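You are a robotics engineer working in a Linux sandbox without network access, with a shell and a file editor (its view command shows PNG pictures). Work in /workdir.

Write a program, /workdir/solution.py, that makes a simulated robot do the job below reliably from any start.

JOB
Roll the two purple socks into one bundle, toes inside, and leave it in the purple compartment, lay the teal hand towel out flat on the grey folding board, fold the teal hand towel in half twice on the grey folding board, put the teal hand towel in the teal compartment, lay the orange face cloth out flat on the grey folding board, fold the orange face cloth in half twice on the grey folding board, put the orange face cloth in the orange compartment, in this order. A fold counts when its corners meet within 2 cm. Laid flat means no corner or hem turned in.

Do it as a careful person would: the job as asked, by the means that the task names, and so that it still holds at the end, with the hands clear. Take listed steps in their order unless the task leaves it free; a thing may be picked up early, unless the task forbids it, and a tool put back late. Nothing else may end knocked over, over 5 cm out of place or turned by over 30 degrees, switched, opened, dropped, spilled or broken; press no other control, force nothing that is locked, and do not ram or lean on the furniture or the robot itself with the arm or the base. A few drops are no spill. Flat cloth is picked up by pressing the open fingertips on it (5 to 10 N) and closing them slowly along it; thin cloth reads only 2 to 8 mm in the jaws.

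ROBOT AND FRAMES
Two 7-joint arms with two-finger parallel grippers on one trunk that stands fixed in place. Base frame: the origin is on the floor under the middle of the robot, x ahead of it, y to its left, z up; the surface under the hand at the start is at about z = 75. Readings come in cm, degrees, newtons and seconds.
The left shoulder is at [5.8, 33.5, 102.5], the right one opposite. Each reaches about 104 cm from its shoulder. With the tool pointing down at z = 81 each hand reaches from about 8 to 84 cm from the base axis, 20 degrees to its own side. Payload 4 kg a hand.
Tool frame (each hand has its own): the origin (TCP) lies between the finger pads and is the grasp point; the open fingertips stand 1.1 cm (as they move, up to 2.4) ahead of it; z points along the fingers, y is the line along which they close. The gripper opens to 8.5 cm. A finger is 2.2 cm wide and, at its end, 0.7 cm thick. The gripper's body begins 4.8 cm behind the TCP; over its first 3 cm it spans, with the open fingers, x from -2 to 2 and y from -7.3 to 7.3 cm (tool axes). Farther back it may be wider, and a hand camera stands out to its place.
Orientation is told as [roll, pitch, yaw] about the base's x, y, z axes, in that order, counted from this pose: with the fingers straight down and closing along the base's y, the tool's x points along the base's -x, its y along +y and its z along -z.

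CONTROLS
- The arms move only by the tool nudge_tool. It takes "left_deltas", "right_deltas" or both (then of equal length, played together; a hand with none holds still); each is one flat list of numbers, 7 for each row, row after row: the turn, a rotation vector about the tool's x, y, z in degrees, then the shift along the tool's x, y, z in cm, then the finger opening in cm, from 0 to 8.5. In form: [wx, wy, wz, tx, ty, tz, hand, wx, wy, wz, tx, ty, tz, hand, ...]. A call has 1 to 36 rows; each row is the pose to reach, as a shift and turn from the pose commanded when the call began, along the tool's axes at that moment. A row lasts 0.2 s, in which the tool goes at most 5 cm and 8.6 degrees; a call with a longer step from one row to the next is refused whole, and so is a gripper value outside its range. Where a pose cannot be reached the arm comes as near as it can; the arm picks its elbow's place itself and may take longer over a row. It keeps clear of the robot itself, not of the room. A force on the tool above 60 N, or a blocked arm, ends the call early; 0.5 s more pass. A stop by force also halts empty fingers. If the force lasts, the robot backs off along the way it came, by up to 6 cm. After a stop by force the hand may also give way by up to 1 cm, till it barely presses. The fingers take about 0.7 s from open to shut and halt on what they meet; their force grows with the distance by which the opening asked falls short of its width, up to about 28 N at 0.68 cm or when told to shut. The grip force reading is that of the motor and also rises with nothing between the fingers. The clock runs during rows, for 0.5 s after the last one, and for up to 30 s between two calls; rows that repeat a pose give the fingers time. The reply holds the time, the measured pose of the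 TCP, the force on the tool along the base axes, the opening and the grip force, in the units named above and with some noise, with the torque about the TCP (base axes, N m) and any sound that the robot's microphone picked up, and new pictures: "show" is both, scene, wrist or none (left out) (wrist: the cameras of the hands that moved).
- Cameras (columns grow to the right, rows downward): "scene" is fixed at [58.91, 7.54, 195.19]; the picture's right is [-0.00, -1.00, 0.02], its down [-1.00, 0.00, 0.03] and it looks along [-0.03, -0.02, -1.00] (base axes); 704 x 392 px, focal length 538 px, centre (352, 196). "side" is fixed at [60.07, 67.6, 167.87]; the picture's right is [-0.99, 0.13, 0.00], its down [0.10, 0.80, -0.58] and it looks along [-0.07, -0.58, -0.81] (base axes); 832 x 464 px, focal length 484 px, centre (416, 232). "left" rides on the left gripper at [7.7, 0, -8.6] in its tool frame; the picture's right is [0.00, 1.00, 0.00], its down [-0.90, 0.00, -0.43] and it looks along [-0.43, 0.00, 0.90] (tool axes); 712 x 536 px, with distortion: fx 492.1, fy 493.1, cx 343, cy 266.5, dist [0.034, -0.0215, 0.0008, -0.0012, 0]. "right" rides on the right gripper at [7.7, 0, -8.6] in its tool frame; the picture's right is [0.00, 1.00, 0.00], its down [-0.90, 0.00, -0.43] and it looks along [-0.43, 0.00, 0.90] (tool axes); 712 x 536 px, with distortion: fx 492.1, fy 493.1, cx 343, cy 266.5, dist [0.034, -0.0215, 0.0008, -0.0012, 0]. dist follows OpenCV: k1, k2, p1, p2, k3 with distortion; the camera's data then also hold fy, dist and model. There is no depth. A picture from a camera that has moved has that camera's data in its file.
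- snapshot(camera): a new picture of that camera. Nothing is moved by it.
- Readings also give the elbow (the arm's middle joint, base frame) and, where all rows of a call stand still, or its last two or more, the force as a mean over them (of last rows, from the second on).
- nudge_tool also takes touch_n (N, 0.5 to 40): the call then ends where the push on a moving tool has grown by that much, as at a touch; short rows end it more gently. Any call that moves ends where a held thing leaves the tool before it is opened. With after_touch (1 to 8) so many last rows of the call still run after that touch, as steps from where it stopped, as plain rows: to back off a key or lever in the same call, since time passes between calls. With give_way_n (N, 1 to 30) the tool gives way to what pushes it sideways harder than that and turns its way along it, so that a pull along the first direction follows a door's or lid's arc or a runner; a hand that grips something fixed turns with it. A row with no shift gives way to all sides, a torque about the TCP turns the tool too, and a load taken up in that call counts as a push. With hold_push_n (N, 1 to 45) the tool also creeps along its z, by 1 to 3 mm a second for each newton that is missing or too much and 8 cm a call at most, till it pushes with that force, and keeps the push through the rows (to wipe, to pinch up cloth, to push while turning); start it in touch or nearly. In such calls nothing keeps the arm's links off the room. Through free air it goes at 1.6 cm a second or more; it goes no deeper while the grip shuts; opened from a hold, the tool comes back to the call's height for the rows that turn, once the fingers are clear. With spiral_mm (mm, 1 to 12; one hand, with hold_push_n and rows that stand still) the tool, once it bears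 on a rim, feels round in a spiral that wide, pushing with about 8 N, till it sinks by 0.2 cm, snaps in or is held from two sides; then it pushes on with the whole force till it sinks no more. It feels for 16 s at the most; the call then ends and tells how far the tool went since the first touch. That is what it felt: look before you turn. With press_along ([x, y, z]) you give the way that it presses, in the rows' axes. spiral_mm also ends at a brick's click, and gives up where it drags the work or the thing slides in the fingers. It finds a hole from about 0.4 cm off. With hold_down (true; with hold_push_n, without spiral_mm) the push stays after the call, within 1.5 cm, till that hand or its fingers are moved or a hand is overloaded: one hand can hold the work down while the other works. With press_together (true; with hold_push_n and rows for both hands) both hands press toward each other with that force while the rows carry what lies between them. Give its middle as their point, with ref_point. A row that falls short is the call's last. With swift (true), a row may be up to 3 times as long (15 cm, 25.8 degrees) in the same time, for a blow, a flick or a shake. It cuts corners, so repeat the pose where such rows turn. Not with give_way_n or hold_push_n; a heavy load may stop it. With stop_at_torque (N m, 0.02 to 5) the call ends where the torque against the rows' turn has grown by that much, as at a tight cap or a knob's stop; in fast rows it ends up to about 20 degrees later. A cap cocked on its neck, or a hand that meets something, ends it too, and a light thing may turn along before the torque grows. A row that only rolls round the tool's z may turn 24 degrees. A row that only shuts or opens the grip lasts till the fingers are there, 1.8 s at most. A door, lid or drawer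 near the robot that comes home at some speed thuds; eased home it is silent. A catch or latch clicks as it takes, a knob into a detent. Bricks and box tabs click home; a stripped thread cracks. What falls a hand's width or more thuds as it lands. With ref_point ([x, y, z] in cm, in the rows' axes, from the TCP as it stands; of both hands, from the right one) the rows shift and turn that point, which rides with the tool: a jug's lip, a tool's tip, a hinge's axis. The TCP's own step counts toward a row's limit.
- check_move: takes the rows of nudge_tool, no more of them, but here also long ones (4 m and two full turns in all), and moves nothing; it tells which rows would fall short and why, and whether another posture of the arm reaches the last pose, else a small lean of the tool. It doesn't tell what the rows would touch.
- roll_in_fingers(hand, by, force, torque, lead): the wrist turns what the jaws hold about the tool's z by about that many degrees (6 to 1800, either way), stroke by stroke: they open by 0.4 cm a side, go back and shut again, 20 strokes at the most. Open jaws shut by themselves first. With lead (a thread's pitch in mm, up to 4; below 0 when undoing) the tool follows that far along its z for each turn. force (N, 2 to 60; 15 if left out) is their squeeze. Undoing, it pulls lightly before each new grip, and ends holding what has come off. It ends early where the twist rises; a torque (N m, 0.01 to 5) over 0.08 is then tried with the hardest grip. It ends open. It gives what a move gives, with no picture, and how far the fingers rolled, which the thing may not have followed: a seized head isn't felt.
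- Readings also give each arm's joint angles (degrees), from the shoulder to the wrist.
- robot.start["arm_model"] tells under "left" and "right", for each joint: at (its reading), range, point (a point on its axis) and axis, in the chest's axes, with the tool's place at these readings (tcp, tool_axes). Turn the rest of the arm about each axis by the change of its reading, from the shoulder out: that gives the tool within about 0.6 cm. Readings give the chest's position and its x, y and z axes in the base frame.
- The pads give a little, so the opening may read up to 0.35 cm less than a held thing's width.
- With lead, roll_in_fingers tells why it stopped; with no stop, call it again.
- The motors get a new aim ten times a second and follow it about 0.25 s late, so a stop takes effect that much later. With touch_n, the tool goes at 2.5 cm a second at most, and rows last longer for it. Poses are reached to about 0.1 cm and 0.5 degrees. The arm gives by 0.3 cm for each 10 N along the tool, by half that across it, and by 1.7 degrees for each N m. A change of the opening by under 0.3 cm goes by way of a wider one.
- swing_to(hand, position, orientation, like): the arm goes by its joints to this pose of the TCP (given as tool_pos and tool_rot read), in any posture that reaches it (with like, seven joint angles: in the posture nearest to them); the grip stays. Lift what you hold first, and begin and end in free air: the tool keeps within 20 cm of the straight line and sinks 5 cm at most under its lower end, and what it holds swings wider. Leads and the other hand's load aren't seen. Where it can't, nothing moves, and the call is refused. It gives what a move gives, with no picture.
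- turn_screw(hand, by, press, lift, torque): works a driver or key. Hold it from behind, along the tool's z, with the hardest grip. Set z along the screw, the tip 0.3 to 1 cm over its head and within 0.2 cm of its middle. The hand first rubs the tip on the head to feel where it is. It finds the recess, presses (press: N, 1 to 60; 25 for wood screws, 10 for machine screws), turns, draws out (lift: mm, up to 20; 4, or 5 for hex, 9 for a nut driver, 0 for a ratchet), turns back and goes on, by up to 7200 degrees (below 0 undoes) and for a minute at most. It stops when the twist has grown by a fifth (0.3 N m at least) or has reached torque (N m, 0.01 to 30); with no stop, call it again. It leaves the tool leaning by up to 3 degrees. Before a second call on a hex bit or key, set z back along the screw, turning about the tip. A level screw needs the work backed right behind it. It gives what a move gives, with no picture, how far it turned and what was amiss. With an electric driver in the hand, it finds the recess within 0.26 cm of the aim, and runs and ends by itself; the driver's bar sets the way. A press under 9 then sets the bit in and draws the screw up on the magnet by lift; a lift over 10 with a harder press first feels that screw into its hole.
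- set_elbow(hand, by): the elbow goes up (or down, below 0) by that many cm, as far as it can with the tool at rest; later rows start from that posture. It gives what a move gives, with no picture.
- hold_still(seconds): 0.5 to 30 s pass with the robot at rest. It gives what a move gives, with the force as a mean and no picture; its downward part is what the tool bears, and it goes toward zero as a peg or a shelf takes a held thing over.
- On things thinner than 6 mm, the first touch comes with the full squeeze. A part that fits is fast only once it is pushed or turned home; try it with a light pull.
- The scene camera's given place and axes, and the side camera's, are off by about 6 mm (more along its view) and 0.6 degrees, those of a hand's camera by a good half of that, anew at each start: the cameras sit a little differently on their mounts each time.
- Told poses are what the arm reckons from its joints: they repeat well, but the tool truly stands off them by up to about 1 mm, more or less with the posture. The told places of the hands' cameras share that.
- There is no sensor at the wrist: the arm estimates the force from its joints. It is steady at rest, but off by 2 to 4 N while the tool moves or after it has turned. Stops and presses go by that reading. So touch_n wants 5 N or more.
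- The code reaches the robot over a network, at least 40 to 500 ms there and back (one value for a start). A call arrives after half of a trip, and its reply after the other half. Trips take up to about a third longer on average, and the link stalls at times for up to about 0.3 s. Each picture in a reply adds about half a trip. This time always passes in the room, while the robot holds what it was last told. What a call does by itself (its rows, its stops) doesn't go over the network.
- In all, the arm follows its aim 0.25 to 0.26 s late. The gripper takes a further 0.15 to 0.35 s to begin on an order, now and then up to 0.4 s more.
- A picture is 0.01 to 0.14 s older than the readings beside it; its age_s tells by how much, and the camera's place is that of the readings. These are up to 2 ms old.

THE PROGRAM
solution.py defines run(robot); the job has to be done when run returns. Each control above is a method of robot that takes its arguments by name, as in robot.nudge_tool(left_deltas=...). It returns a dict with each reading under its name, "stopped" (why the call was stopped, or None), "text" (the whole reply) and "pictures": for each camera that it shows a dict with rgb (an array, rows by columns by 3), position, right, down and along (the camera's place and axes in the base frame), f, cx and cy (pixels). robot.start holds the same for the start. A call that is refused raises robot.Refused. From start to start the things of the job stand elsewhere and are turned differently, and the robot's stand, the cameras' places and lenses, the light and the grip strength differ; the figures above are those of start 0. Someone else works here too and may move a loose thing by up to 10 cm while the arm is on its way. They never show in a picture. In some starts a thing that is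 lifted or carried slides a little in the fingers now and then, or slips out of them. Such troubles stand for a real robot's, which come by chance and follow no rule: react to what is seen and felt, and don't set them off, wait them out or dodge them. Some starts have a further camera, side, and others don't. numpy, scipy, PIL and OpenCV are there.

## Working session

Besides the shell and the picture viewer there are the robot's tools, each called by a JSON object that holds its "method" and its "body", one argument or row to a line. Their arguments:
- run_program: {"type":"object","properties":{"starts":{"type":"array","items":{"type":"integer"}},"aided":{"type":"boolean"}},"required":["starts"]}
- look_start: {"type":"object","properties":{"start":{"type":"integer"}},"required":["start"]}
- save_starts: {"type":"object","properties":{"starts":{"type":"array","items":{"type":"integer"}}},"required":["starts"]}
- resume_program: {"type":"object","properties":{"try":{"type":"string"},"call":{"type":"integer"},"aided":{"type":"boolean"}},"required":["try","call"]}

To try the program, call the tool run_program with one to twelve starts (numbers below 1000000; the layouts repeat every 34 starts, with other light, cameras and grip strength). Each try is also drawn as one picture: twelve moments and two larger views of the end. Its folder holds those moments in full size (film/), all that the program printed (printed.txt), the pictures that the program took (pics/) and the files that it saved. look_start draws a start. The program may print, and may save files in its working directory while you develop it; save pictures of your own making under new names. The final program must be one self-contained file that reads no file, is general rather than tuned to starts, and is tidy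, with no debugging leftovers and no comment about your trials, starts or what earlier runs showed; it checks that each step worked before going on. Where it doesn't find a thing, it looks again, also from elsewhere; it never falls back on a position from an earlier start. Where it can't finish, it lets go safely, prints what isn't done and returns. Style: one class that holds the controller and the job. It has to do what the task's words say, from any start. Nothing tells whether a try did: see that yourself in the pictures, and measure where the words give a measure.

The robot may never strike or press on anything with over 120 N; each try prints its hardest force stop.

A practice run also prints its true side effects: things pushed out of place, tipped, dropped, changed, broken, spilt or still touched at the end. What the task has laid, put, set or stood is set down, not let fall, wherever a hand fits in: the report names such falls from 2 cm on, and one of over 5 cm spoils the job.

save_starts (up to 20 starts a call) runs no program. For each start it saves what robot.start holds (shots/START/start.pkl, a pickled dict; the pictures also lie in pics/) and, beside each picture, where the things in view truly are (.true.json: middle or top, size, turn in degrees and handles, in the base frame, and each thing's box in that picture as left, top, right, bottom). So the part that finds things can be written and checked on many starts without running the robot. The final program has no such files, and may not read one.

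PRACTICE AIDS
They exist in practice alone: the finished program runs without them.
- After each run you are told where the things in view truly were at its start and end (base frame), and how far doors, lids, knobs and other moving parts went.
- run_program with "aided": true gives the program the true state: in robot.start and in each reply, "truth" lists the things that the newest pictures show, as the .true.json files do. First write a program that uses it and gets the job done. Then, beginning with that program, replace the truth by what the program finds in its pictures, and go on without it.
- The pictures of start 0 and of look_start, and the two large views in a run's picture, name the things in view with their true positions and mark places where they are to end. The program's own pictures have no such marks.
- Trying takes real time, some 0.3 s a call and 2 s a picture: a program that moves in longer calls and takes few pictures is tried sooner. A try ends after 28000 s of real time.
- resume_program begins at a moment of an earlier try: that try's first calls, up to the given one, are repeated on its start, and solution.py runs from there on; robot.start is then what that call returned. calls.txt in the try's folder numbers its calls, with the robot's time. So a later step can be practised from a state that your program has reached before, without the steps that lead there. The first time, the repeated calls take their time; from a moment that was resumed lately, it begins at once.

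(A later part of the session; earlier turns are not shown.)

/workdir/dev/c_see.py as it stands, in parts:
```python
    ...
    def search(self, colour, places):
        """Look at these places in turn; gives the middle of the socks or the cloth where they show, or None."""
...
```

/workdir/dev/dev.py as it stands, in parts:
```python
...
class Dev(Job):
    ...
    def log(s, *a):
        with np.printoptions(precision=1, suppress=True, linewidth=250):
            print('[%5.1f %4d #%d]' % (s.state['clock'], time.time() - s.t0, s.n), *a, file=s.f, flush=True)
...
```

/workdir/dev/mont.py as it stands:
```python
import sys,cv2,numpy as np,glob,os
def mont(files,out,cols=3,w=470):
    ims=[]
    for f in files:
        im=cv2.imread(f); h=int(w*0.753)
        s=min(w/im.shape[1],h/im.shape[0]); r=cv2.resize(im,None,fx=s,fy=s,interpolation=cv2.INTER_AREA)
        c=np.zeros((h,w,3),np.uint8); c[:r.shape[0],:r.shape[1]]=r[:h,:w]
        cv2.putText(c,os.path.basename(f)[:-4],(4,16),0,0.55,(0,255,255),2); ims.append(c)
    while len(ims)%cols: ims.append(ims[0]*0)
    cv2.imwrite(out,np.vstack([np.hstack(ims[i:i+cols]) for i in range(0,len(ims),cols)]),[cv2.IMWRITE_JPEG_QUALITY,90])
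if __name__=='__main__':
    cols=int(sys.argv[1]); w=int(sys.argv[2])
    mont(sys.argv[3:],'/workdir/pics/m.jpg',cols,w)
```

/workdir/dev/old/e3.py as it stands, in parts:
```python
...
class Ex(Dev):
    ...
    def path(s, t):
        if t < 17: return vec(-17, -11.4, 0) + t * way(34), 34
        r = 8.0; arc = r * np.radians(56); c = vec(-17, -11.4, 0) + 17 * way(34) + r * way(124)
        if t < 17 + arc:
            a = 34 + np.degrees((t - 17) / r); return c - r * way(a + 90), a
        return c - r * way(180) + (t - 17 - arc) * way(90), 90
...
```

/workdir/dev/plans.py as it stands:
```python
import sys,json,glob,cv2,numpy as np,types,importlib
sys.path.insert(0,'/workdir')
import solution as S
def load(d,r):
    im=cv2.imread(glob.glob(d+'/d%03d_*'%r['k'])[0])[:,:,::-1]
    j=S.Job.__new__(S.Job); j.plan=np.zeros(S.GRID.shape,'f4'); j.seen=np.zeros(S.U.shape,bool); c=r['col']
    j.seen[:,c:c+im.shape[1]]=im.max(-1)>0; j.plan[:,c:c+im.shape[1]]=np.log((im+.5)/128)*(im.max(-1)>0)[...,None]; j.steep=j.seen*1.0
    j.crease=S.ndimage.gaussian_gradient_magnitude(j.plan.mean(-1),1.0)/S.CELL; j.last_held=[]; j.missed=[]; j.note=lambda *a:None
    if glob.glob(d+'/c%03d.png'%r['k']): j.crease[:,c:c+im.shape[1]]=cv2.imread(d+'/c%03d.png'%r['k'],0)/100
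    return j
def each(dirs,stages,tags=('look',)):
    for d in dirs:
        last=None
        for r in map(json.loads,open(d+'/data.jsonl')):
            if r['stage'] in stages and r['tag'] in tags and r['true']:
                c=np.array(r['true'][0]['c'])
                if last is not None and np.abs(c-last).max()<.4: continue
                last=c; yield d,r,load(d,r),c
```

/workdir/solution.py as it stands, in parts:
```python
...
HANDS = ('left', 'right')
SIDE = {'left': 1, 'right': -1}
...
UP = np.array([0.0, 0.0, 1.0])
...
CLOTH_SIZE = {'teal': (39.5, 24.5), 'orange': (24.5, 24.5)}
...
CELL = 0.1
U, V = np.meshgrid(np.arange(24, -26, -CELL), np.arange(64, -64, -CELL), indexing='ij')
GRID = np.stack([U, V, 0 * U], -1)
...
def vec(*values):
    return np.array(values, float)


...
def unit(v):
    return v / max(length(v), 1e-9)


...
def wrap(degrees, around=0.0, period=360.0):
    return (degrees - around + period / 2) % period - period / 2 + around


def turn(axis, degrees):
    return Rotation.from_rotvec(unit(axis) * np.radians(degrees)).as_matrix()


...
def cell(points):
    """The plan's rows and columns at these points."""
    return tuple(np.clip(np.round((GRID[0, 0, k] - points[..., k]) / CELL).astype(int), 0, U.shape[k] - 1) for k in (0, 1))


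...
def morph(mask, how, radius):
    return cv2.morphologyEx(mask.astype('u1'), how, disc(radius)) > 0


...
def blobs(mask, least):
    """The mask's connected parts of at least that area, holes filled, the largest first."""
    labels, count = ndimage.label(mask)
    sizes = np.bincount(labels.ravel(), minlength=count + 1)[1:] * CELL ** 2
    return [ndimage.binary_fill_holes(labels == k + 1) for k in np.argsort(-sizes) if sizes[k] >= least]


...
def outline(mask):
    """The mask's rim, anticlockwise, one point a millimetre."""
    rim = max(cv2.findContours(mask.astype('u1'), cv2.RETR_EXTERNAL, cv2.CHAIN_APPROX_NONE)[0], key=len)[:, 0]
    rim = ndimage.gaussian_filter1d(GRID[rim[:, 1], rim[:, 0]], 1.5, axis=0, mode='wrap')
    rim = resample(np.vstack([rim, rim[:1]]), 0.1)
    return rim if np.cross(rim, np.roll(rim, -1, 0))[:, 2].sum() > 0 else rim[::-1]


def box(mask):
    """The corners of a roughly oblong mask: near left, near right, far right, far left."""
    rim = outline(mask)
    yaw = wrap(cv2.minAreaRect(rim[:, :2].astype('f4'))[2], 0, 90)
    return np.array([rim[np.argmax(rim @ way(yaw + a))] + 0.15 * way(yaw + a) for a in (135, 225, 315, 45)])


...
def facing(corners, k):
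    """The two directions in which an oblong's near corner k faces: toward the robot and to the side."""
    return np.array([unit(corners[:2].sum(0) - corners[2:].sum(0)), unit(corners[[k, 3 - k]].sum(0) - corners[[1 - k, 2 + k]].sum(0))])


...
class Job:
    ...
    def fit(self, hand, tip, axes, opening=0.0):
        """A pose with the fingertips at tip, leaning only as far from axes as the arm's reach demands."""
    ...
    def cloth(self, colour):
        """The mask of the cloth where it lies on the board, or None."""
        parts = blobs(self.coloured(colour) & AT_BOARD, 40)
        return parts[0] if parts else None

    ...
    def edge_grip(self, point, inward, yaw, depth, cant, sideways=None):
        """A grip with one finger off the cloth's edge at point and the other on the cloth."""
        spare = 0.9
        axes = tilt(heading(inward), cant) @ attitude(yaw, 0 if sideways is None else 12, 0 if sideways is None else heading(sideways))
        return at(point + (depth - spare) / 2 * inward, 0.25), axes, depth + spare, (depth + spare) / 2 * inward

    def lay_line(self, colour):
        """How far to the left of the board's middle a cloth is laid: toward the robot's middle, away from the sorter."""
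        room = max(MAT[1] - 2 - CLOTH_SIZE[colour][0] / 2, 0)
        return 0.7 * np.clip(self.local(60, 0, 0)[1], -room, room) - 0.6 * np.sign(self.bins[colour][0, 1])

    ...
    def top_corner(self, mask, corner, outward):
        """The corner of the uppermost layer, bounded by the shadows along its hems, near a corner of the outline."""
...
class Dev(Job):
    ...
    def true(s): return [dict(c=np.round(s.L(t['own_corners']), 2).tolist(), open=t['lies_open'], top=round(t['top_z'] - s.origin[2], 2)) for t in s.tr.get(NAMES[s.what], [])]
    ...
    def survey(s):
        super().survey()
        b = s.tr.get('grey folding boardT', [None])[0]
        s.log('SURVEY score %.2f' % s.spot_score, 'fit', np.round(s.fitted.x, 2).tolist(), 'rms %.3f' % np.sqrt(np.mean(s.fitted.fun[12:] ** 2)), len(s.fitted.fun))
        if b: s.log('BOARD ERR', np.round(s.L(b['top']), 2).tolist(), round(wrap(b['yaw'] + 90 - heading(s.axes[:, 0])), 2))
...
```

```bash
cd /workdir/dev; for s in 87 89 86; do grep -h "NOTE sides\|pair \[\|FLAT\|NOTE span" /workdir/runs/014_start$s/log.txt | head -44 | sed 's/^\[[^]]*\] //; s/NOTE //; s/  */ /g; s/\([0-9]\.[0-9][0-9]\)[0-9]*/\1/g' | awk '/^sides/{printf "\n"} {printf "%s | ", $0}' | cut -c1-200 | head -15; done; grep -h -B7 "PINCH FAILED" /workdir/runs/014_start8[07]/log.txt | grep "hold_push" | cut -c1-230
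```

```text
sides [12.7 15.7 16.5 14.4] 230.95 [159.3 94.5 65.5 110.9] [-10.6 8.7 -11.8 -3.9 3.3 0.2 1.5 16.6] | pair [ 1.6 16.3] 0.57 True [-11.5 -3.9] 0.72 False False | span 23.21 | 
sides [27. 4.8 23.6 16.3] 283.13 [125.8 127.6 86. 82.3] [-11.5 10.7 -14.1 -16.2 -10.9 -19.7 1.2 0.5] | pair [-11. -19.6] 0.95 True [1.1 0.4] 0.59 False True | span 18.19 | 
sides [23. 11.7 24.3 19. ] 389.86 [109.2 124. 90.7 88.1] [-13.8 7.6 -14.7 -15.4 -3.2 -17.8 5.1 5.1] | pair [ -3.3 -17.6] 0.92 False [4.9 5. ] 0.91 False True | span 19.98 | 
sides [22.8 24.6 24.5 24.3] 575.54 [82.7 94.1 87.1 76.1] [-15.4 6.7 -14.5 -16.1 10.2 -15.3 8.8 9.2] | pair [ 10. -15.2] 0.95 False [8.7 9.1] 0.97 False True | span 21.79 | 
sides [22.7 24.1 24.5 24.8] 570.79 [65. 86.4 95. 85.9] [-14.7 6.2 -15.4 -16.5 8.6 -18.3 10.1 6.1] | pair [ 8.5 -18.2] 0.92 False [10. 6.] 0.93 False True | span 20.12 | 
sides [23. 24.7 24.6 24.1] 579.20 [94.8 96.6 81.2 76.9] [-15.5 6.7 -14.5 -16.3 10.3 -15.2 8.5 9.4] | pair [ 10.1 -15.1] 0.96 False [8.4 9.3] 0.98 False True | span 21.42 | 
sides [21.6 24.8 24.5 24.7] 568.38 [59.7 85. 94.1 86.7] [-15.3 5.8 -15.5 -15.8 9.2 -17.6 9.4 6.9] | pair [ 9.1 -17.4] 0.89 False [9.3 6.8] 0.95 False True | span 20.66 | 
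sides [22.4 23.4 24.1 24.7] 572.92 [101. 93.3 103.4 81. ] [-12.9 6.4 -14.4 -16. 8.9 -17.7 11.8 6.2] | pair [ 8.8 -17.6] 0.91 False [11.6 6.1] 0.95 False True | span 20.82 | 
sides [21.8 24.7 24.3 25. ] 580.94 [57.4 94.3 93.4 89.1] [-15.7 5.8 -16.2 -16. 8.5 -18.3 9.3 6. ] | pair [ 8.4 -18.2] 0.93 False [9.1 6. ] 0.95 False True | span 21.07 | 
sides [23.5 23.7 24.2 23.1] 567.04 [97.3 84.3 95.2 68.6] [-14.6 7.4 -13.2 -16. 10.4 -13.5 8.3 10.6] | pair [ 10.3 -13.4] 0.92 False [ 8.2 10.5] 0.99 False True | span 20.57 | 
sides [22.6 24.9 23.2 24.5] 590.14 [ 84.6 93.1 86.6 114.1] [-16. 6.9 -16.1 -15.7 8.8 -17.2 8.5 6. ] | pair [-15.9 6.7] 0.96 False [-16. -15.5] 0.89 False True | span 19.97 | 
sides [23.4 24.9 22.5 24.7] 590.43 [ 79.1 85.9 101.4 116.8] [-14.8 7.6 -15.1 -15.8 9.7 -16.4 9.9 6.1] | pair [-14.7 7.5] 0.96 False [-15. -15.7] 0.94 False True | span 20.94 | 
sides [22.6 25.1 24.3 24.7] 580.71 [74.2 84.1 93.9 83.5] [-14.4 6.6 -14.8 -16. 10.3 -17. 10.2 7.3] | pair [ 10.1 -16.9] 0.93 False [10.1 7.2] 0.97 False True | span 21.12 | 
sides [23.5 25. 24.6 24.1] 592.74 [99.1 87.4 87.1 75. ] [-15. 6.9 -12.5 -16.5 12.3 -13.5 8.7 10.8] | FLAT orange | 

sides [15.3 15.3 15.7 11.9] 222.83 [137.1 112.2 80.8 118.1] [-9.9 10.6 -7.5 -4.5 5.6 3.4 -0.5 17.8] | pair [-6.1 16.2] 0.08 False [-7.1 -4.4] 0.63 False True | span 15.30 | 
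sides [24.3 6.9 24. 15.9] 320.63 [121.7 122.4 84.4 77. ] [ -9.3 12.8 -16. -10.5 -10.6 -14.7 4.1 4.3] | pair [-10.6 -14.6] 0.92 True [4. 4.2] 0.87 False True | span 21.89 | 
sides [22.6 24.5 24.3 24.3] 573.35 [63.3 86.7 90.5 89.8] [-14.1 8.9 -15.2 -13.7 9.2 -16.4 10.2 7.8] | pair [ 9. -16.3] 0.92 False [10. 7.8] 0.94 False True | span 20.95 | 
sides [23.5 24.9 24.5 23.8] 586.18 [81.5 95.9 85.1 84.3] [-14.9 9.4 -13.8 -14.1 11. -12.8 8.8 11.6] | FLAT orange | 
sides [23.6 11.2 11.1 14.1] 215.98 [ 61.7 101.7 139.6 145.9] [-10.3 5.7 -2.4 -16.5 5.9 -8.8 3.3 2. ] | pair [-10.1 5.7] 0.91 False [ -2. -16.3] 0.44 True True | span 17.29 | 
sides [22.6 10.2 20.1 12.6] 291.52 [ 94.2 112.6 85.9 151.9] [-15.7 10. -16. -12.6 -5.8 -13.1 -3.6 6.9] | pair [-15.6 9.9] 0.86 True [-16. -12.3] 0.48 False True | span 21.09 | 
sides [25.1 21.8 5.7 18.5] 286.77 [ 65.9 85.9 92.9 131.7] [-14.6 9.5 -14.7 -15.6 4.2 -4.7 1.5 0.2] | pair [ 4.3 -4.4] 0.82 False [-14.5 9.4] 0.93 True True | span 20.90 | 
sides [23.3 24.4 24.4 24.6] 590.30 [89.1 96. 83.9 90.2] [-14.6 9.3 -14.9 -14.1 9.5 -15.1 10. 9.3] | FLAT orange | 
sides [21.5 6.2 20.9 9.4] 205.84 [ 93.1 67.4 154.5 97.8] [ -5.1 4.9 -4.1 -16.6 1.1 -13.1 3.9 7.6] | pair [-5.1 4.7] 0.80 False [ -3.9 -16.5] 0.57 True True | span 18.54 | 
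sides [23.4 11.4 20.7 11.7] 269.69 [ 86.3 93. 91.2 144.5] [-14. 8.6 -16.8 -14.6 -5.4 -14.7 -2.7 5.7] | pair [ -5.4 -14.6] 0.92 False [-14. 8.5] 0.83 True False | span 19.72 | 
sides [25.7 11.3 16.4 19.2] 314.62 [ 99.5 105. 49.8 112.5] [-13.7 10.3 -15.2 -15.4 -4.1 -13.3 3.3 1.4] | pair [3.3 1.1] 0.78 False [-12.3 10.9] 0.52 True False | span 14.29 | 
sides [20.1 17.5 16.1 16.5] 339.80 [139.3 103.8 85. 147.8] [-13.6 6.3 -12.5 -13.7 4.9 -11.9 2.7 4.1] | pair [ 4.7 -11.9] 0.89 False [-9.9 7.6] 0.65 True False | span 28.36 | 
sides [ 8.9 27.8 22.6 24. ] 387.45 [ 82.4 131.9 78.8 92.8] [-13.6 17.5 -18.7 10.2 -13.7 -17.1 2. -0.8] | pair [ 1.8 -0.8] 0.85 False [-13.7 17.3] 0.93 True True | span 21.80 | 
sides [22.9 24.6 24.7 24.8] 582.44 [89.5 70.8 86.4 82.1] [-14.7 9.5 -14.3 -13.3 10.3 -13. 9.9 11.7] | pair [ 10.2 -12.9] 0.95 False [ 9.8 11.6] 0.95 False True | span 21.49 | 

sides [22.6 7.3 23.7 2.4] 209.99 [145.4 105. 84.4 112.8] [ -2. 17. -10.5 -3.9 -3.8 -6.8 0.4 16.6] | pair [-3.8 -6.7] 0.83 False [-0.1 17. ] 0.38 True False | span 18.62 | 
sides [22.3 11.3 22.1 12.9] 322.05 [151.1 108.8 115. 119.3] [-13.5 8.3 -13.1 -13.9 -1.9 -15.1 -0.7 6.9] | pair [ -2.1 -15. ] 0.53 False [-0.9 6.9] 0.78 False True | span 18.18 | 
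sides [22.7 17.9 24.2 22.9] 485.40 [101.1 91.7 97.9 87. ] [-15.3 5.8 -14.1 -16.8 3.7 -18.5 7.6 5.5] | pair [ 3.4 -18.5] 0.89 False [7.4 5.4] 0.94 False True | span 21.44 | 
sides [23.1 24.8 24.5 23.8] 577.18 [95.4 90.6 86.5 81.1] [-15.4 7.2 -14. -15.9 10.7 -13.9 8.1 10.5] | FLAT orange | 
sides [22.7 1.6 26.9 10.5] 211.56 [102.8 90.6 93.7 96.6] [ -4.7 5.6 -3.1 -17.1 -1.6 -17. 5.2 9. ] | pair [-4.9 5.1] 0.71 False [ -2.5 -17.1] 0.25 False True | span 16.98 | 
sides [24.7 8.9 23.5 7.4] 243.31 [110.8 104.1 100.9 86.3] [-15.5 7.2 -14.5 -17.4 -6.2 -14.3 -8.4 9.1] | pair [ -6.4 -14.3] 0.68 False [-8.5 9. ] 0.87 False True | span 17.29 | 
sides [22.6 14. 23. 11.7] 315.58 [93.5 91.8 90.9 89.3] [-17.7 6.5 -15.5 -16. -1.6 -15. -6. 7.5] | pair [ -1.7 -14.9] 0.84 False [-6.1 7.4] 0.93 False True | span 19.79 | 
sides [22.7 24.7 24.4 25.4] 585.47 [83.9 76.9 92.3 89.3] [-14.6 6.5 -19.4 -15.7 4.7 -20.8 10.6 2.9] | pair [ 4.5 -20.8] 0.88 False [10.4 2.8] 0.96 False True | span 21.03 | 
sides [23.5 24.9 24.6 24.9] 591.39 [93.5 86.5 82.1 87.9] [-14.8 6.7 -14.1 -16.8 10.8 -17.3 10.1 7.3] | FLAT orange | 
sides [23.1 2.9 24.1 12.5] 208.05 [ 99.9 99.7 104.7 88.5] [ -7.3 6.1 -3.7 -16.6 -0.8 -16.9 5.2 6.5] | pair [-7.2 6. ] 0.55 False [ -3.5 -16.6] 0.77 True True | span 17.56 | 
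sides [22.9 24.9 24.8 21.1] 558.76 [109. 94.2 86.8 77. ] [-13.4 7.8 -14.6 -15.1 10.1 -11.8 7.2 12.8] | pair [ 10. -11.8] 0.92 False [ 7.1 12.6] 0.97 False True | span 21.55 | 
sides [23.3 24.6 24.2 24.8] 585.81 [63.9 87.4 96. 98.2] [-14.9 7. -15. -16.2 9.6 -17.7 9.9 6.5] | FLAT orange | 
sides [22.2 6.1 23.3 11.5] 208.32 [ 72.8 82. 99.9 103.7] [ -6.2 6.5 -2.4 -15.5 3.5 -14. 5. 9.2] | pair [ 3.4 -13.9] 0.71 False [4.8 9.1] 0.45 False True | span 19.75 | 
sides [23.8 13. 23.6 12.2] 326.61 [ 99. 96.7 101.2 89.1] [-17.8 7.9 -14.9 -15.7 -2.1 -14. -5.7 9.3] | pair [ -2.1 -13.8] 0.81 False [-5.8 9.2] 0.92 False True | span 19.73 | 
[147.9  827 #51]  . nudge hold_push_n,show 13 l [ 5.4 10.   2.7] F [3 1 6] o0.60 j 0,73,-41,37,27,73,53 13 r [  8.2 -11.5   2.8] F [ 4 -2  6] o0.00 j 4,72,-36,38,22,63,71
[184.9  941 #66]  . nudge hold_push_n,show 13 l [6.9 9.4 2.9] F [3 1 6] o0.71 j 2,71,-31,37,17,68,71 13 r [  7.6 -12.7   2.9] F [-2 -2  7] o0.00 j 4,72,-34,36,20,66,69
[430.1 1845 #162]  . nudge hold_push_n,show 13 l [7.2 8.4 3. ] F [1 0 7] o0.00 j 9,68,-5,38,-8,66,83 13 r [  6.6 -14.3   2.9] F [ 0 -2  6] o0.00 j 5,69,-24,40,10,64,70
[735.7 3004 #281]  . nudge hold_push_n,show 13 l [7.9 9.3 2.9] F [4 0 7] o0.64 j 2,69,-27,40,13,64,73 13 r [  6.3 -13.3   2.9] F [ 1 -1  7] o0.00 j 15,68,8,38,-22,69,82
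[475.2 1961 #148]  . nudge hold_push_n,show 13 l [6.8 9.1 2.8] F [7 0 7] o0.68 j -12,67,-41,54,27,67,61 13 r [  9.7 -12.6   2.9] F [4 0 8] o0.00 j 15,70,-21,38,7,61,73
[789.3 3118 #250]  . nudge hold_push_n,show 13 l [8.1 7.  2.8] F [5 0 7] o0.57 j -6,69,-37,45,23,72,71 13 r [  8.5 -14.8   3. ] F [ 3 -2  8] o0.00 j 12,69,-26,40,12,63,66
```

```bash
cd /workdir/dev; ls /workdir/runs/014_start87/ | grep -i "fail"; grep -n -B9 -A2 "PINCH FAILED" /workdir/runs/014_start87/log.txt | cut -c1-250 | head -14; R=/workdir/runs/014_start87; python3 mont.py 4 440 $R/d019* $R/d020* $R/d021* $R/d023* $R/d051* $R/d052* $R/d053* $R/d054*
```

```text
d020_failed_right.jpg
d021_failed_left.jpg
d052_failed_right.jpg
d053_failed_left.jpg
235-[463.3 1929 #144]  . nudge  7 l [-14.2   6.3   9.2] F [-2  0 -2] o3.64 j -21,40,-47,103,25,44,55 7 r [-14.2 -15.1   9.2] F [0 1 0] o3.64 j 16,40,-21,90,5,44,53
236-[465.8 1934 #145]  . nudge swift,show 7 l [-2.  21.2 27.8] F [-2  2 -2] o8.53 j -37,49,-58,56,14,88,82 7 r [ -2.  -21.3  27.9] F [-1  1 -1] o8.53 j -1,40,-30,58,-4,75,70
237-[465.8 1934 #145] TRUE look d19 [[8.7, 10.9, 0.5], [12.2, -13.8, 0.4], [-12.5, -16.7, 0.6], [-14.4, 7.1, 1.9]] open 1.0 top 1.9
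238-[465.8 1934 #145] NOTE sides [23.5 25.  24.6 24.1] 592.7400000000001 [99.1 87.4 87.1 75. ] [-15.    6.9 -12.5 -16.5  12.3 -13.5   8.7  10.8]
239-[465.8 1934 #145] FLAT orange
240-[465.8 1934 #145] TRUE flat d19 [[8.7, 10.9, 0.5], [12.2, -13.8, 0.4], [-12.5, -16.7, 0.6], [-14.4, 7.1, 1.9]] open 1.0 top 1.9
241-[469.1 1940 #146]  . nudge swift,show 7 l [8.2 9.5 9.7] F [-2  1 -2] o3.64 j -9,65,-41,42,25,79,64 7 r [ 11.  -12.6   9.9] F [1 1 0] o3.59 j 17,70,-21,23,6,76,74
242-[471.6 1945 #147]  . nudge  4 l [8.2 9.6 3.1] F [-1  1  0] o3.64 j -10,69,-42,47,27,72,64 4 r [ 11.  -12.6   3.2] F [-1  1  1] o3.59 j 16,73,-21,29,7,67,74
243-[475.2 1961 #148]  . nudge hold_push_n,show 13 l [6.8 9.1 2.8] F [7 0 7] o0.68 j -12,67,-41,54,27,67,61 13 r [  9.7 -12.6   2.9] F [4 0 8] o0.00 j 15,70,-21,38,7,61,73
244:[475.2 1961 #148] PINCH FAILED
245-[480.1 1978 #149]  . nudge  7 l [6.4 9.1 8.1] F [-2  0 -1] o2.96 j -11,63,-42,51,25,73,62 7 r [  9.4 -12.5   8.2] F [ 1  2 -1] o2.96 j 16,67,-21,34,6,68,73
246-[482.4 1982 #150]  . nudge swift,show 7 l [-1.9 21.3 28. ] F [-1  0 -1] o8.53 j -37,49,-57,55,14,89,83 7 r [ -1.9 -21.3  27.9] F [0 0 0] o8.53 j -1,41,-29,57,-5,75,70
--
459-[777.5 3086 #246]  . nudge  7 l [-14.2   6.1   9.3] F [ 0 -1  0] o3.56 j -19,39,-42,103,19,43,60 7 r [-14.3 -15.1   9.3] F [ 1 -1  2] o3.64 j 13,41,-28,91,12,44,48
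```

View /workdir/pics/m.jpg

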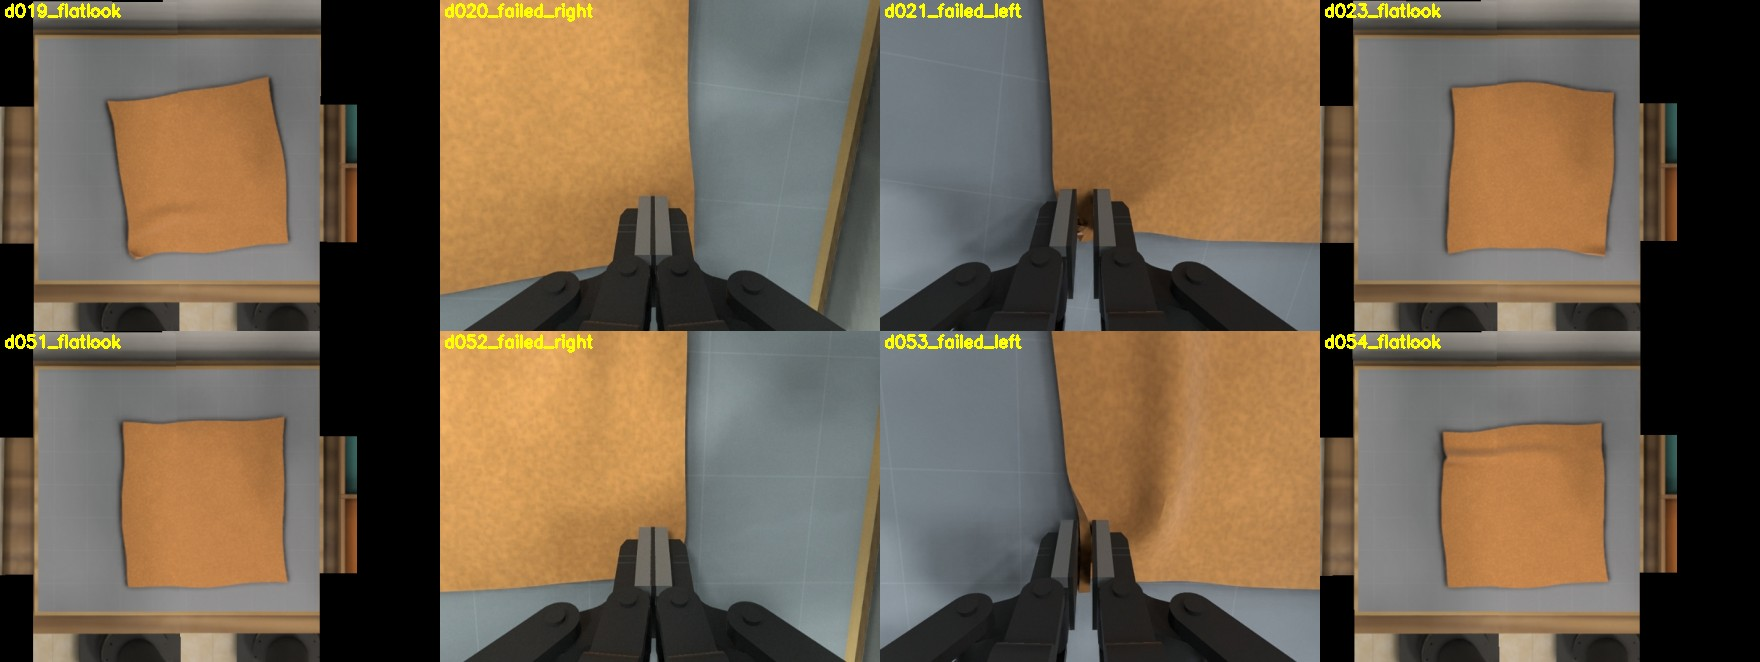

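```bash
cd /workdir/dev; cat > t_lean.py <<'E'
import sys,json,glob; sys.path.insert(0,'/workdir')
from solution import *
for lay in range(34):
    if lay==4: continue
    f=glob.glob('/workdir/shots/%d/pics/*scene*.true.json'%lay) or glob.glob('/workdir/shots/%d/pics/*scene*.true.json'%(lay+34))
    T=json.load(open(f[0])); T=T if isinstance(T,list) else T.get('things',T)
    b=[t for t in T if t['name']=='grey folding board' and 'top' in t][0]
    j=Job.__new__(Job); j.origin=vec(*b['top']); j.axes=turn(UP,wrap(b['yaw']+90)); j.bins={c:np.array([[0,-30,0.]]) for c in CLOTH_SIZE}
    s='%2d'%lay+' o(%.0f,%.0f)'%tuple(j.origin[:2])
    for colour in 'orange','teal':
      for h in HANDS:
        far=vec(10.5,j.lay_line(colour)+SIDE[h]*CLOTH_SIZE[colour][0]/2,0); along=vec(0,-SIDE[h],0); inward=vec(-1,0,0)
        tip,axes,w,_=j.edge_grip(far+1.6*along,inward,90*SIDE[h],2.7,4,along); p,r=j.fit(h,tip,axes,w)
        s+=' | %s%s cant %4.1f side %5.1f'%(colour[0],h[0],np.degrees(np.arcsin(r[:,2]@inward)),np.degrees(np.arcsin(r[:,2]@along)))
    if lay in(12,19,18,20,11,13,14,15,16,17,21,22) or 'cant  3.9' not in s: print(s)
E
python3 t_lean.py
```

```text
 0 o(68,4) | ol cant -5.4 side  14.8 | or cant -5.3 side  15.2 | tl cant -1.9 side  12.9 | tr cant -3.6 side  14.1
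 1 o(68,-1) | ol cant -5.4 side  15.0 | or cant -5.3 side  15.0 | tl cant -3.7 side  13.7 | tr cant -3.7 side  13.6
 5 o(68,-1) | ol cant -5.4 side  15.0 | or cant -5.3 side  15.0 | tl cant -3.7 side  13.7 | tr cant -3.7 side  13.6
11 o(68,4) | ol cant -3.6 side  14.2 | or cant -3.4 side  14.7 | tl cant -1.9 side  12.8 | tr cant -1.7 side  13.7
12 o(68,4) | ol cant -5.4 side  14.8 | or cant -5.3 side  15.2 | tl cant -1.9 side  12.9 | tr cant -3.6 side  14.1
13 o(64,-1) | ol cant  3.9 side  12.0 | or cant  3.9 side  14.0 | tl cant  3.9 side  12.0 | tr cant  3.9 side  12.0
14 o(54,4) | ol cant  3.9 side  12.0 | or cant  3.9 side  12.0 | tl cant  3.9 side  12.0 | tr cant  3.9 side  12.0
15 o(64,4) | ol cant  3.9 side  12.0 | or cant  3.8 side  16.0 | tl cant  3.9 side  12.0 | tr cant  3.9 side  12.0
16 o(64,4) | ol cant  3.9 side  12.0 | or cant  3.8 side  16.0 | tl cant  3.9 side  12.0 | tr cant  3.9 side  12.0
17 o(63,-2) | ol cant  3.9 side  12.0 | or cant  3.9 side  12.0 | tl cant  3.9 side  12.0 | tr cant  3.9 side  12.0
18 o(54,9) | ol cant  3.9 side  12.0 | or cant  3.9 side  12.0 | tl cant  3.9 side  12.0 | tr cant  3.9 side  12.0
19 o(64,14) | ol cant  3.9 side  12.0 | or cant -1.4 side  14.6 | tl cant  3.9 side  12.0 | tr cant  3.7 side  24.0
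20 o(68,-1) | ol cant -5.4 side  15.0 | or cant -5.3 side  15.0 | tl cant -3.7 side  13.7 | tr cant -3.7 side  13.6
21 o(64,4) | ol cant  3.9 side  12.0 | or cant  3.8 side  16.0 | tl cant  3.9 side  12.0 | tr cant  3.9 side  12.0
22 o(64,4) | ol cant  3.9 side  12.0 | or cant  3.8 side  16.0 | tl cant  3.9 side  12.0 | tr cant  3.9 side  12.0
```

```bash
cd /workdir/dev; cat > t_top5.py <<'E'
from plans import *
from solution import *
from ana13 import f
import pickle,os
L=pickle.load(open('looks.pkl','rb'))
if not os.path.exists('crops.pkl'):
    C=[]
    for o in L:
        if o['r']['stage']=='stow' and False: continue
        j=load(o['d'],o['r']); m=j.cloth(o['r']['what'])
        if m is None or o['est'] is None: continue
        C.append(dict(o,mask=np.packbits(m)))
    pickle.dump(C,open('crops.pkl','wb'))
C=pickle.load(open('crops.pkl','rb')); rows=[]; A=[]
for o in C:
    if o['kind']!='first': continue
    j=load(o['d'],o['r']); m=np.unpackbits(o['mask']).reshape(U.shape)>0; rim=outline(m); c=o['c']*[1,1,0]
    for k,(lo,up) in enumerate(((0,3),(1,2))):
        out=facing(box(m),k); dg=unit(out.sum(0)); corner=rim[np.argmax(rim@dg)]; top=j.top_corner(m,corner,dg)
        reach=np.array([np.max(rim[np.linalg.norm(rim-corner,axis=1)<3]@x) for x in out]); e=np.r_[out@(top-c[up]),reach-(c[[lo,up]]@out.T).max(0),out@(o['K'][lo]-c[lo])]; A.append(e)
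        if np.abs(e[:4]-[0,0,.2,.2]).max()>.55: rows.append('%s%s top%s reach%s up-lo%s z%.1f %.1f'%(o['name'],'lr'[k],f(e[:2]),f(e[2:4]),f(out@(c[up]-c[lo])),o['c'][lo][2],o['c'][up][2]))
for i in range(0,len(rows),2): print(' | '.join(rows[i:i+2]))
A=np.array(A); print(len(A),np.round(np.median(A,0),2),np.round(np.percentile(np.abs(A-np.median(A,0)),[50,90],axis=0),2))
E
time python3 t_top5.py
```

```text
80o022_025r top(-0.4,-1.2) reach(-0.1, 0.2) up-lo(-0.6, 0.6) z1.0 1.9 | 80o022_027l top( 0.1,-0.0) reach(-0.4,-0.1) up-lo( 1.3,-2.9) z0.4 1.1
80o035_038r top(-1.2,-0.3) reach( 0.2, 0.1) up-lo(-0.1, 0.9) z1.4 1.8 | 80o035_039r top(-0.4,-1.2) reach( 0.1, 0.1) up-lo(-0.1, 1.2) z1.5 1.8
80o066_069r top(-0.2,-0.6) reach( 0.2, 0.4) up-lo(-0.0, 0.7) z1.2 2.4 | 81t018_021l top( 0.6,-1.1) reach( 0.2,-0.0) up-lo(-0.1,-0.0) z0.6 1.2
81t018_021r top(-0.2, 0.5) reach(-0.2, 0.8) up-lo( 0.2, 0.3) z1.2 2.0 | 81t018_022r top(-0.2, 0.4) reach(-0.2, 0.8) up-lo( 0.1, 0.3) z1.2 2.0
81t018_023l top( 0.4,-1.0) reach( 0.1,-0.0) up-lo( 1.0,-0.9) z0.7 0.8 | 81t018_023r top(-0.2, 0.5) reach(-0.2, 0.9) up-lo( 0.1, 0.3) z1.2 2.0
82t030_034l top(-1.0, 0.3) reach( 0.1, 0.5) up-lo(-0.2,-0.5) z1.2 1.6 | 88t031_034r top(-0.6,-1.1) reach(-0.2, 0.2) up-lo( 0.4, 1.0) z0.6 1.5
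88t043_046r top(-1.4,-0.1) reach(-0.2, 0.1) up-lo(-0.1, 1.0) z1.0 2.2 | 88t043_047r top(-0.9,-1.3) reach(-0.2, 0.1) up-lo(-0.1, 1.0) z1.0 2.1
88t043_048r top(-1.7,-0.2) reach(-0.2, 0.1) up-lo(-0.1, 1.0) z1.0 2.1 | 88t043_049r top(-1.3,-0.2) reach(-0.2, 0.1) up-lo(-0.2, 1.0) z1.0 2.1
88t043_050r top(-1.0,-0.3) reach( 0.0, 0.1) up-lo(-0.0, 0.9) z1.0 2.1 | 89o067_070l top( 0.0, 0.1) reach(-0.2,-1.2) up-lo( 5.3,-1.5) z0.3 0.9
90t016_019l top(-1.9, 0.1) reach(-0.1, 0.3) up-lo( 1.1,-1.8) z0.3 1.0 | 90t040_043l top(-0.1, 0.3) reach( 0.0,-0.4) up-lo( 2.8,-2.0) z0.5 1.7
190 [ 0.04  0.   -0.    0.1   0.08 -0.07] [[0.15 0.12 0.12 0.13 0.17 0.13]
 [0.41 0.32 0.34 0.32 0.71 0.63]]
real	0m39.475s
user	0m37.793s
sys	0m1.844s
```

```bash
cd /workdir/dev; cat > t_top6.py <<'E'
from plans import *
from solution import *
import pickle,os
if not os.path.exists('small.pkl'):
    C=pickle.load(open('crops.pkl','rb')); out=[]
    for o in C:
        j=load(o['d'],o['r']); m=np.unpackbits(o['mask']).reshape(U.shape)>0; rim=outline(m); c=o['c']*[1,1,0]
        for k,up in (((0,3),(1,2)) if o['kind']=='first' else ((1,0),)):
            fa=facing(box(m),k); dg=unit(fa.sum(0)); corner=rim[np.argmax(rim@dg)]; r0,c0=cell(corner); sl=np.s_[max(r0-115,0):r0+40,max(c0-115,0):c0+115]
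            if o['kind']=='packet' and np.linalg.norm(c[:,None]-c,axis=-1).max()>4.5: continue
            out.append(dict(name=o['name']+'lr'[k],kind=o['kind'],plan=j.plan[sl].copy(),crease=j.crease[sl].copy(),mask=m[sl].copy(),G=GRID[sl].astype('f4'),fa=fa,dg=dg,corner=corner,true=c[up]))
    pickle.dump(out,open('small.pkl','wb'))
D=pickle.load(open('small.pkl','rb'))
def top(o,edge,thr,it=12,add=.4):
    near=o['mask']&(np.linalg.norm(o['G']-o['corner'],axis=-1)<11)
    plain=near&(edge<np.median(edge[near])+thr); middle=blobs(morph(plain,cv2.MORPH_OPEN,1.3),5)
    if not middle: return o['corner']-5*o['dg']
    p=o['G'][ndimage.binary_dilation(middle[0],iterations=it,mask=plain)]
    return p[np.argmax(p@o['dg'])]+add*o['dg']
gf=ndimage.gaussian_filter
def hp(o,s):
    g=o['plan'].mean(-1); gy,gx=(gf(g,1.0,order=x)/CELL for x in((1,0),(0,1))); m=morph(o['mask'],cv2.MORPH_ERODE,.3)*1.0; w=gf(m,s)+1e-3
    return gf(np.hypot(gy-gf(gy*m,s)/w,gx-gf(gx*m,s)/w),1.0)
def hess(o,s):
    g=o['plan'].mean(-1); a,b,c=(gf(g,s,order=x)/CELL**2 for x in((2,0),(1,1),(0,2)))
    return gf(np.abs(a+c)/2+np.hypot((a-c)/2,b),1.0)
if __name__=='__main__':
  for nm,fn,thrs in (('grad',lambda o:gf(o['crease'],1.0),(.125,.17,.22,.3)),('hp4',lambda o:hp(o,4),(.08,.11,.15)),('hess1.3',lambda o:hess(o,1.3),(.4,.55,.7,.9)),('hess1.8',lambda o:hess(o,1.8),(.25,.35,.5))):
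    E=[fn(o) for o in D]
    for t in thrs:
        s='%s %.3f'%(nm,t)
        for kind in 'first','packet':
            e=np.array([o['fa']@(top(o,x,t)-o['true']) for o,x in zip(D,E) if o['kind']==kind]); med=np.median(e,0); n=np.linalg.norm(e-med,axis=1)
            s+=' | n%d med%s 50/90 %.2f %.2f >.7 in %d out %d'%(len(e),np.round(med,2),*np.percentile(n,[50,90]),((n>.7)&((e-med).sum(1)<0)).sum(),((n>.7)&((e-med).sum(1)>0)).sum())
        print(s,flush=True)
E
time python3 t_top6.py
```

```text
grad 0.125 | n190 med[0.04 0.  ] 50/90 0.20 0.48 >.7 in 13 out 0 | n93 med[0.21 0.14] 50/90 0.21 0.36 >.7 in 1 out 0
grad 0.170 | n190 med[0.07 0.04] 50/90 0.20 0.42 >.7 in 7 out 0 | n93 med[0.26 0.14] 50/90 0.20 0.34 >.7 in 0 out 0
grad 0.220 | n190 med[0.11 0.09] 50/90 0.22 0.37 >.7 in 1 out 0 | n93 med[0.27 0.17] 50/90 0.20 0.34 >.7 in 0 out 0
grad 0.300 | n190 med[0.17 0.13] 50/90 0.21 0.34 >.7 in 1 out 0 | n93 med[0.32 0.21] 50/90 0.20 0.31 >.7 in 0 out 0
hp4 0.080 | n190 med[-0.06 -0.1 ] 50/90 0.29 0.63 >.7 in 17 out 0 | n93 med[ 0.12 -0.1 ] 50/90 0.25 0.43 >.7 in 3 out 0
hp4 0.110 | n190 med[-0.01 -0.02] 50/90 0.24 0.51 >.7 in 4 out 0 | n93 med[ 0.15 -0.05] 50/90 0.23 0.41 >.7 in 1 out 0
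hp4 0.150 | n190 med[0.04 0.02] 50/90 0.23 0.46 >.7 in 3 out 0 | n93 med[0.21 0.08] 50/90 0.23 0.46 >.7 in 0 out 0
hess1.3 0.400 | n190 med[-0.12 -0.16] 50/90 0.21 0.60 >.7 in 18 out 0 | n93 med[ 0.06 -0.1 ] 50/90 0.21 0.52 >.7 in 9 out 0
hess1.3 0.550 | n190 med[-0.06 -0.11] 50/90 0.21 0.43 >.7 in 5 out 0 | n93 med[ 0.12 -0.06] 50/90 0.20 0.42 >.7 in 2 out 0
hess1.3 0.700 | n190 med[-0.02 -0.08] 50/90 0.21 0.41 >.7 in 2 out 0 | n93 med[0.17 0.02] 50/90 0.23 0.40 >.7 in 0 out 0
hess1.3 0.900 | n190 med[ 0.01 -0.05] 50/90 0.23 0.46 >.7 in 1 out 0 | n93 med[0.22 0.04] 50/90 0.23 0.40 >.7 in 0 out 0
hess1.8 0.250 | n190 med[-0.21 -0.28] 50/90 0.23 0.71 >.7 in 19 out 1 | n93 med[-0.04 -0.22] 50/90 0.22 0.47 >.7 in 5 out 0
hess1.8 0.350 | n190 med[-0.13 -0.23] 50/90 0.22 0.52 >.7 in 7 out 2 | n93 med[ 0.04 -0.18] 50/90 0.23 0.44 >.7 in 3 out 0
hess1.8 0.500 | n190 med[-0.09 -0.18] 50/90 0.25 0.50 >.7 in 2 out 1 | n93 med[ 0.18 -0.14] 50/90 0.26 0.47 >.7 in 1 out 0
real	0m47.877s
user	0m46.453s
sys	0m1.750s
```

```bash
cd /workdir/dev; python3 - <<'E'
import glob,re,pickle,numpy as np
St=pickle.load(open('strokes.pkl','rb')); rows=[]
for d in sorted(glob.glob('/workdir/runs/014_start*')):
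    Ls=open(d+'/log.txt').read().split('\n')
    for i,l in enumerate(Ls):
        if 'STROKE' in l:
            calls=[x for x in Ls[i:i+12] if ' . nudge' in x]; k=[n for n,x in enumerate(calls) if 'hold_push' in x][0]
            for h in 'lr':
                g=lambda x:re.search(r'\d %s \[([^\]]*)\] F \[([^\]]*)\]'%h,x)
                if g(calls[k]):
                    a,b=g(calls[k-1]),g(calls[k]); two=len(re.findall(r'\] F',calls[k]))
                    rows.append((d[-2:],h,float(a[1].split()[2])-2.4-.15*(two-1),int(a[2].split()[2]),float(b[1].split()[2])-2.4-.15*(two-1),int(b[2].split()[2])))
print(len(rows),len(St)); out=[]
for r,(n,h,c,t,b) in zip(rows,St):
    assert r[0]==n[:2] and r[1]==h[0]
    u=c/np.linalg.norm(c); L=1.25*np.linalg.norm(c)+.5
    out.append((r[4],'z%.1f F%d>z%.1f F%d %s L%.1f t%.1f b%.1f'%(*r[2:],'fw' if u[0]<-.5 else 'bk' if u[0]>.5 else 'sd',L,t@u,b@u)))
out.sort()
for i in range(0,len(out),4): print(' | '.join(x[1] for x in out[i:i+4]))
E
```

```text
83 81Traceback (most recent call last):
  File "<stdin>", line 15, in <module>
AssertionError
```

```bash
cd /workdir/dev; cat > ana19.py <<'E'
import glob,re,json,sys,numpy as np
out=[]
for d in sorted(glob.glob('/workdir/runs/%s_start*'%sys.argv[1])):
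    Ls=open(d+'/log.txt').read().split('\n'); R=[r for r in map(json.loads,open(d+'/data.jsonl'))]
    for i,r in enumerate(R):
        if r['tag']!='stroke' or not r['true'] or i+1>=len(R) or r['stage']!=sys.argv[2]: continue
        c0,c1=np.array(r['true'][0]['c']),np.array(R[i+1]['true'][0]['c'])
        calls=[x for x in Ls if ' . nudge' in x and int(re.search(r'#(\d+)',x)[1])>r['n']]; k=[n for n,x in enumerate(calls) if 'hold_push' in x][0]
        for h,(corner,o,c) in r['strokes'].items():
            g=lambda x:re.search(r'\d %s \[([^\]]*)\] F \[([^\]]*)\]'%h[0],x); a,b=g(calls[k-1]),g(calls[k]); off=2.4+.15*(len(r['strokes'])-1)
            near=np.argsort(np.linalg.norm(c0-corner,axis=1))[:2]; lo,up=near[np.argsort(c0[near,2])]; c=np.array(c); u=c/np.linalg.norm(c)
            out.append((float(b[1].split()[2])-off,'z%.1f F%2d>%.1f F%2d %s L%.1f t%4.1f b%4.1f'%(float(a[1].split()[2])-off,int(a[2].split()[2]),float(b[1].split()[2])-off,int(b[2].split()[2]),'fw' if u[0]<-.5 else 'bk' if u[0]>.5 else 'sd',1.25*np.linalg.norm(c)+.5,(c1-c0)[up]@u,(c1-c0)[lo]@u)))
out.sort()
for i in range(0,len(out),4): print(' | '.join(x[1] for x in out[i:i+4]))
E
python3 ana19.py 014 f1
```

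```text
z0.9 F 2>0.5 F 4 sd L3.3 t 0.9 b-0.3 | z0.9 F-1>0.5 F 2 fw L1.9 t 1.6 b 0.2 | z0.8 F-1>0.5 F 2 sd L2.6 t 2.2 b 0.3 | z1.0 F 0>0.6 F 2 bk L1.7 t 1.0 b 0.0
z1.0 F 0>0.6 F 3 bk L2.4 t 2.1 b 0.4 | z1.0 F 0>0.6 F 4 fw L1.4 t 0.8 b 0.2 | z1.0 F 0>0.6 F 4 sd L3.5 t 1.4 b 0.5 | z1.0 F 2>0.6 F 3 fw L1.8 t 0.2 b 0.2
z0.9 F 0>0.6 F 4 fw L1.5 t 1.2 b 0.4 | z0.9 F 1>0.6 F 2 bk L1.5 t 0.6 b 0.4 | z0.9 F-1>0.6 F 2 bk L2.3 t 2.1 b 1.4 | z1.0 F-2>0.6 F 2 sd L1.9 t 2.3 b 0.1
z0.9 F 0>0.7 F 2 fw L1.6 t 0.4 b 0.0 | z0.9 F 1>0.7 F 3 fw L1.5 t 1.0 b 0.2 | z0.9 F 2>0.7 F 0 fw L1.9 t 1.4 b 0.2 | z0.9 F 2>0.7 F 2 bk L2.7 t 2.1 b 0.1
z1.0 F 0>0.7 F 1 fw L2.4 t 1.9 b 1.8 | z1.0 F 0>0.7 F 2 fw L1.6 t 0.2 b 0.2 | z1.0 F 0>0.7 F 3 bk L3.3 t 2.5 b 1.8 | z1.0 F 1>0.7 F 2 fw L2.2 t 1.2 b 1.3
z1.0 F 1>0.7 F 2 fw L3.5 t 1.8 b 2.3 | z1.0 F 1>0.7 F 2 sd L1.4 t 1.0 b 0.1 | z1.0 F 2>0.7 F 2 bk L1.5 t 0.5 b 0.1 | z1.0 F 2>0.7 F 3 fw L1.6 t 1.4 b 0.5
z1.0 F-1>0.7 F 1 bk L1.4 t 1.2 b 0.0 | z1.0 F-2>0.7 F 3 bk L1.6 t 1.7 b 0.5 | z0.9 F 2>0.7 F 1 sd L1.9 t 1.6 b 0.0 | z0.9 F-1>0.7 F 1 fw L1.8 t 1.6 b 0.2
z0.9 F-2>0.7 F 3 bk L2.8 t 2.4 b 0.8 | z1.0 F 0>0.7 F 2 bk L2.1 t 2.3 b 0.1 | z1.0 F 0>0.7 F 2 bk L3.2 t 3.1 b 0.3 | z1.0 F 1>0.7 F 2 sd L2.8 t 2.7 b 1.7
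z1.0 F 1>0.7 F 3 fw L1.7 t 0.5 b-0.1 | z1.0 F-2>0.7 F 2 bk L2.3 t 2.3 b 0.5 | z1.0 F-3>0.7 F 1 sd L3.1 t 3.1 b 0.4 | z0.9 F 0>0.8 F 2 fw L2.0 t 1.3 b 0.1
z0.9 F 1>0.8 F 2 fw L2.0 t 1.8 b 1.9 | z0.9 F 2>0.8 F 2 bk L2.1 t 1.4 b 0.4 | z0.9 F 2>0.8 F 2 fw L3.2 t 3.3 b 0.8 | z0.9 F 4>0.8 F 2 bk L2.8 t 0.9 b-0.0
z1.0 F 1>0.8 F 1 sd L1.5 t 0.8 b 0.4 | z1.0 F 1>0.8 F 2 fw L1.4 t 0.2 b 0.1 | z1.0 F 1>0.8 F 2 fw L1.5 t 1.2 b 0.6 | z1.0 F 2>0.8 F 2 fw L2.5 t 0.9 b-0.0
z1.0 F 3>0.8 F 2 bk L2.4 t 2.3 b 0.4 | z0.8 F 2>0.8 F 2 fw L2.0 t 1.9 b 0.0 | z0.9 F 0>0.8 F 3 fw L2.5 t 0.6 b 1.7 | z0.9 F 1>0.8 F 1 bk L2.4 t 2.4 b 0.3
z0.9 F 1>0.8 F 2 fw L2.5 t 1.5 b 1.3 | z0.9 F 2>0.8 F 1 bk L1.4 t 0.5 b 0.0 | z0.9 F 2>0.8 F 2 sd L1.8 t 0.5 b 0.1 | z0.9 F 2>0.8 F 2 sd L2.1 t 2.1 b 0.0
z0.9 F 3>0.8 F 2 fw L2.2 t 1.0 b 0.1 | z1.0 F 1>0.8 F 1 sd L3.3 t 2.4 b-0.0 | z1.0 F 1>0.8 F 2 bk L4.8 t 4.2 b 0.5 | z1.0 F 3>0.8 F 2 fw L3.0 t 1.9 b 0.0
z0.9 F 2>0.9 F 1 sd L1.4 t 1.2 b 0.1 | z0.9 F 2>0.9 F 2 fw L1.5 t 1.4 b 0.4 | z1.0 F 1>0.9 F 1 fw L2.2 t 1.4 b 0.4 | z1.0 F 2>0.9 F 2 fw L2.0 t 1.0 b 0.5
z1.0 F 3>0.9 F 4 bk L7.0 t 4.1 b 0.5 | z0.9 F 2>0.9 F 1 bk L1.8 t 1.6 b 0.0 | z0.9 F 2>0.9 F 2 bk L1.6 t 1.2 b 0.1 | z0.9 F 2>0.9 F 2 fw L1.6 t 0.0 b 0.1
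z0.9 F 2>0.9 F 2 fw L1.7 t 0.2 b 0.2 | z0.9 F 2>0.9 F 2 fw L2.1 t 0.1 b 0.2 | z0.9 F 2>0.9 F 3 bk L1.4 t 0.8 b 0.1 | z0.9 F 2>0.9 F 3 bk L3.0 t 2.6 b 0.1
z0.9 F 3>0.9 F 2 fw L2.8 t 0.8 b 0.3 | z0.9 F 4>0.9 F 1 fw L1.4 t 0.2 b 0.9 | z0.9 F 4>0.9 F 2 bk L1.5 t 0.6 b 0.1 | z1.0 F 1>0.9 F 2 bk L2.9 t 2.9 b 0.7
z1.0 F 2>0.9 F 2 fw L2.2 t 0.8 b 0.1 | z1.0 F 2>1.0 F 1 fw L2.2 t 0.1 b 0.1 | z0.9 F 3>1.0 F 1 fw L2.6 t 0.9 b 0.0 | z0.9 F 4>1.0 F 2 fw L1.9 t 0.0 b 0.0
z1.0 F 3>1.0 F 2 fw L2.1 t 0.1 b 0.0 | z1.0 F 2>1.1 F 1 fw L1.4 t 0.3 b 1.0 | z0.9 F 4>1.1 F 2 fw L2.1 t 0.2 b 0.0 | z1.0 F 4>1.2 F 1 bk L1.4 t 0.4 b 0.0
z0.9 F 5>1.4 F 3 fw L2.2 t 0.0 b 0.0 | z1.0 F 4>1.4 F 2 fw L2.8 t 0.0 b 0.0 | z1.0 F 4>1.4 F 3 fw L2.5 t-0.1 b 0.0
```

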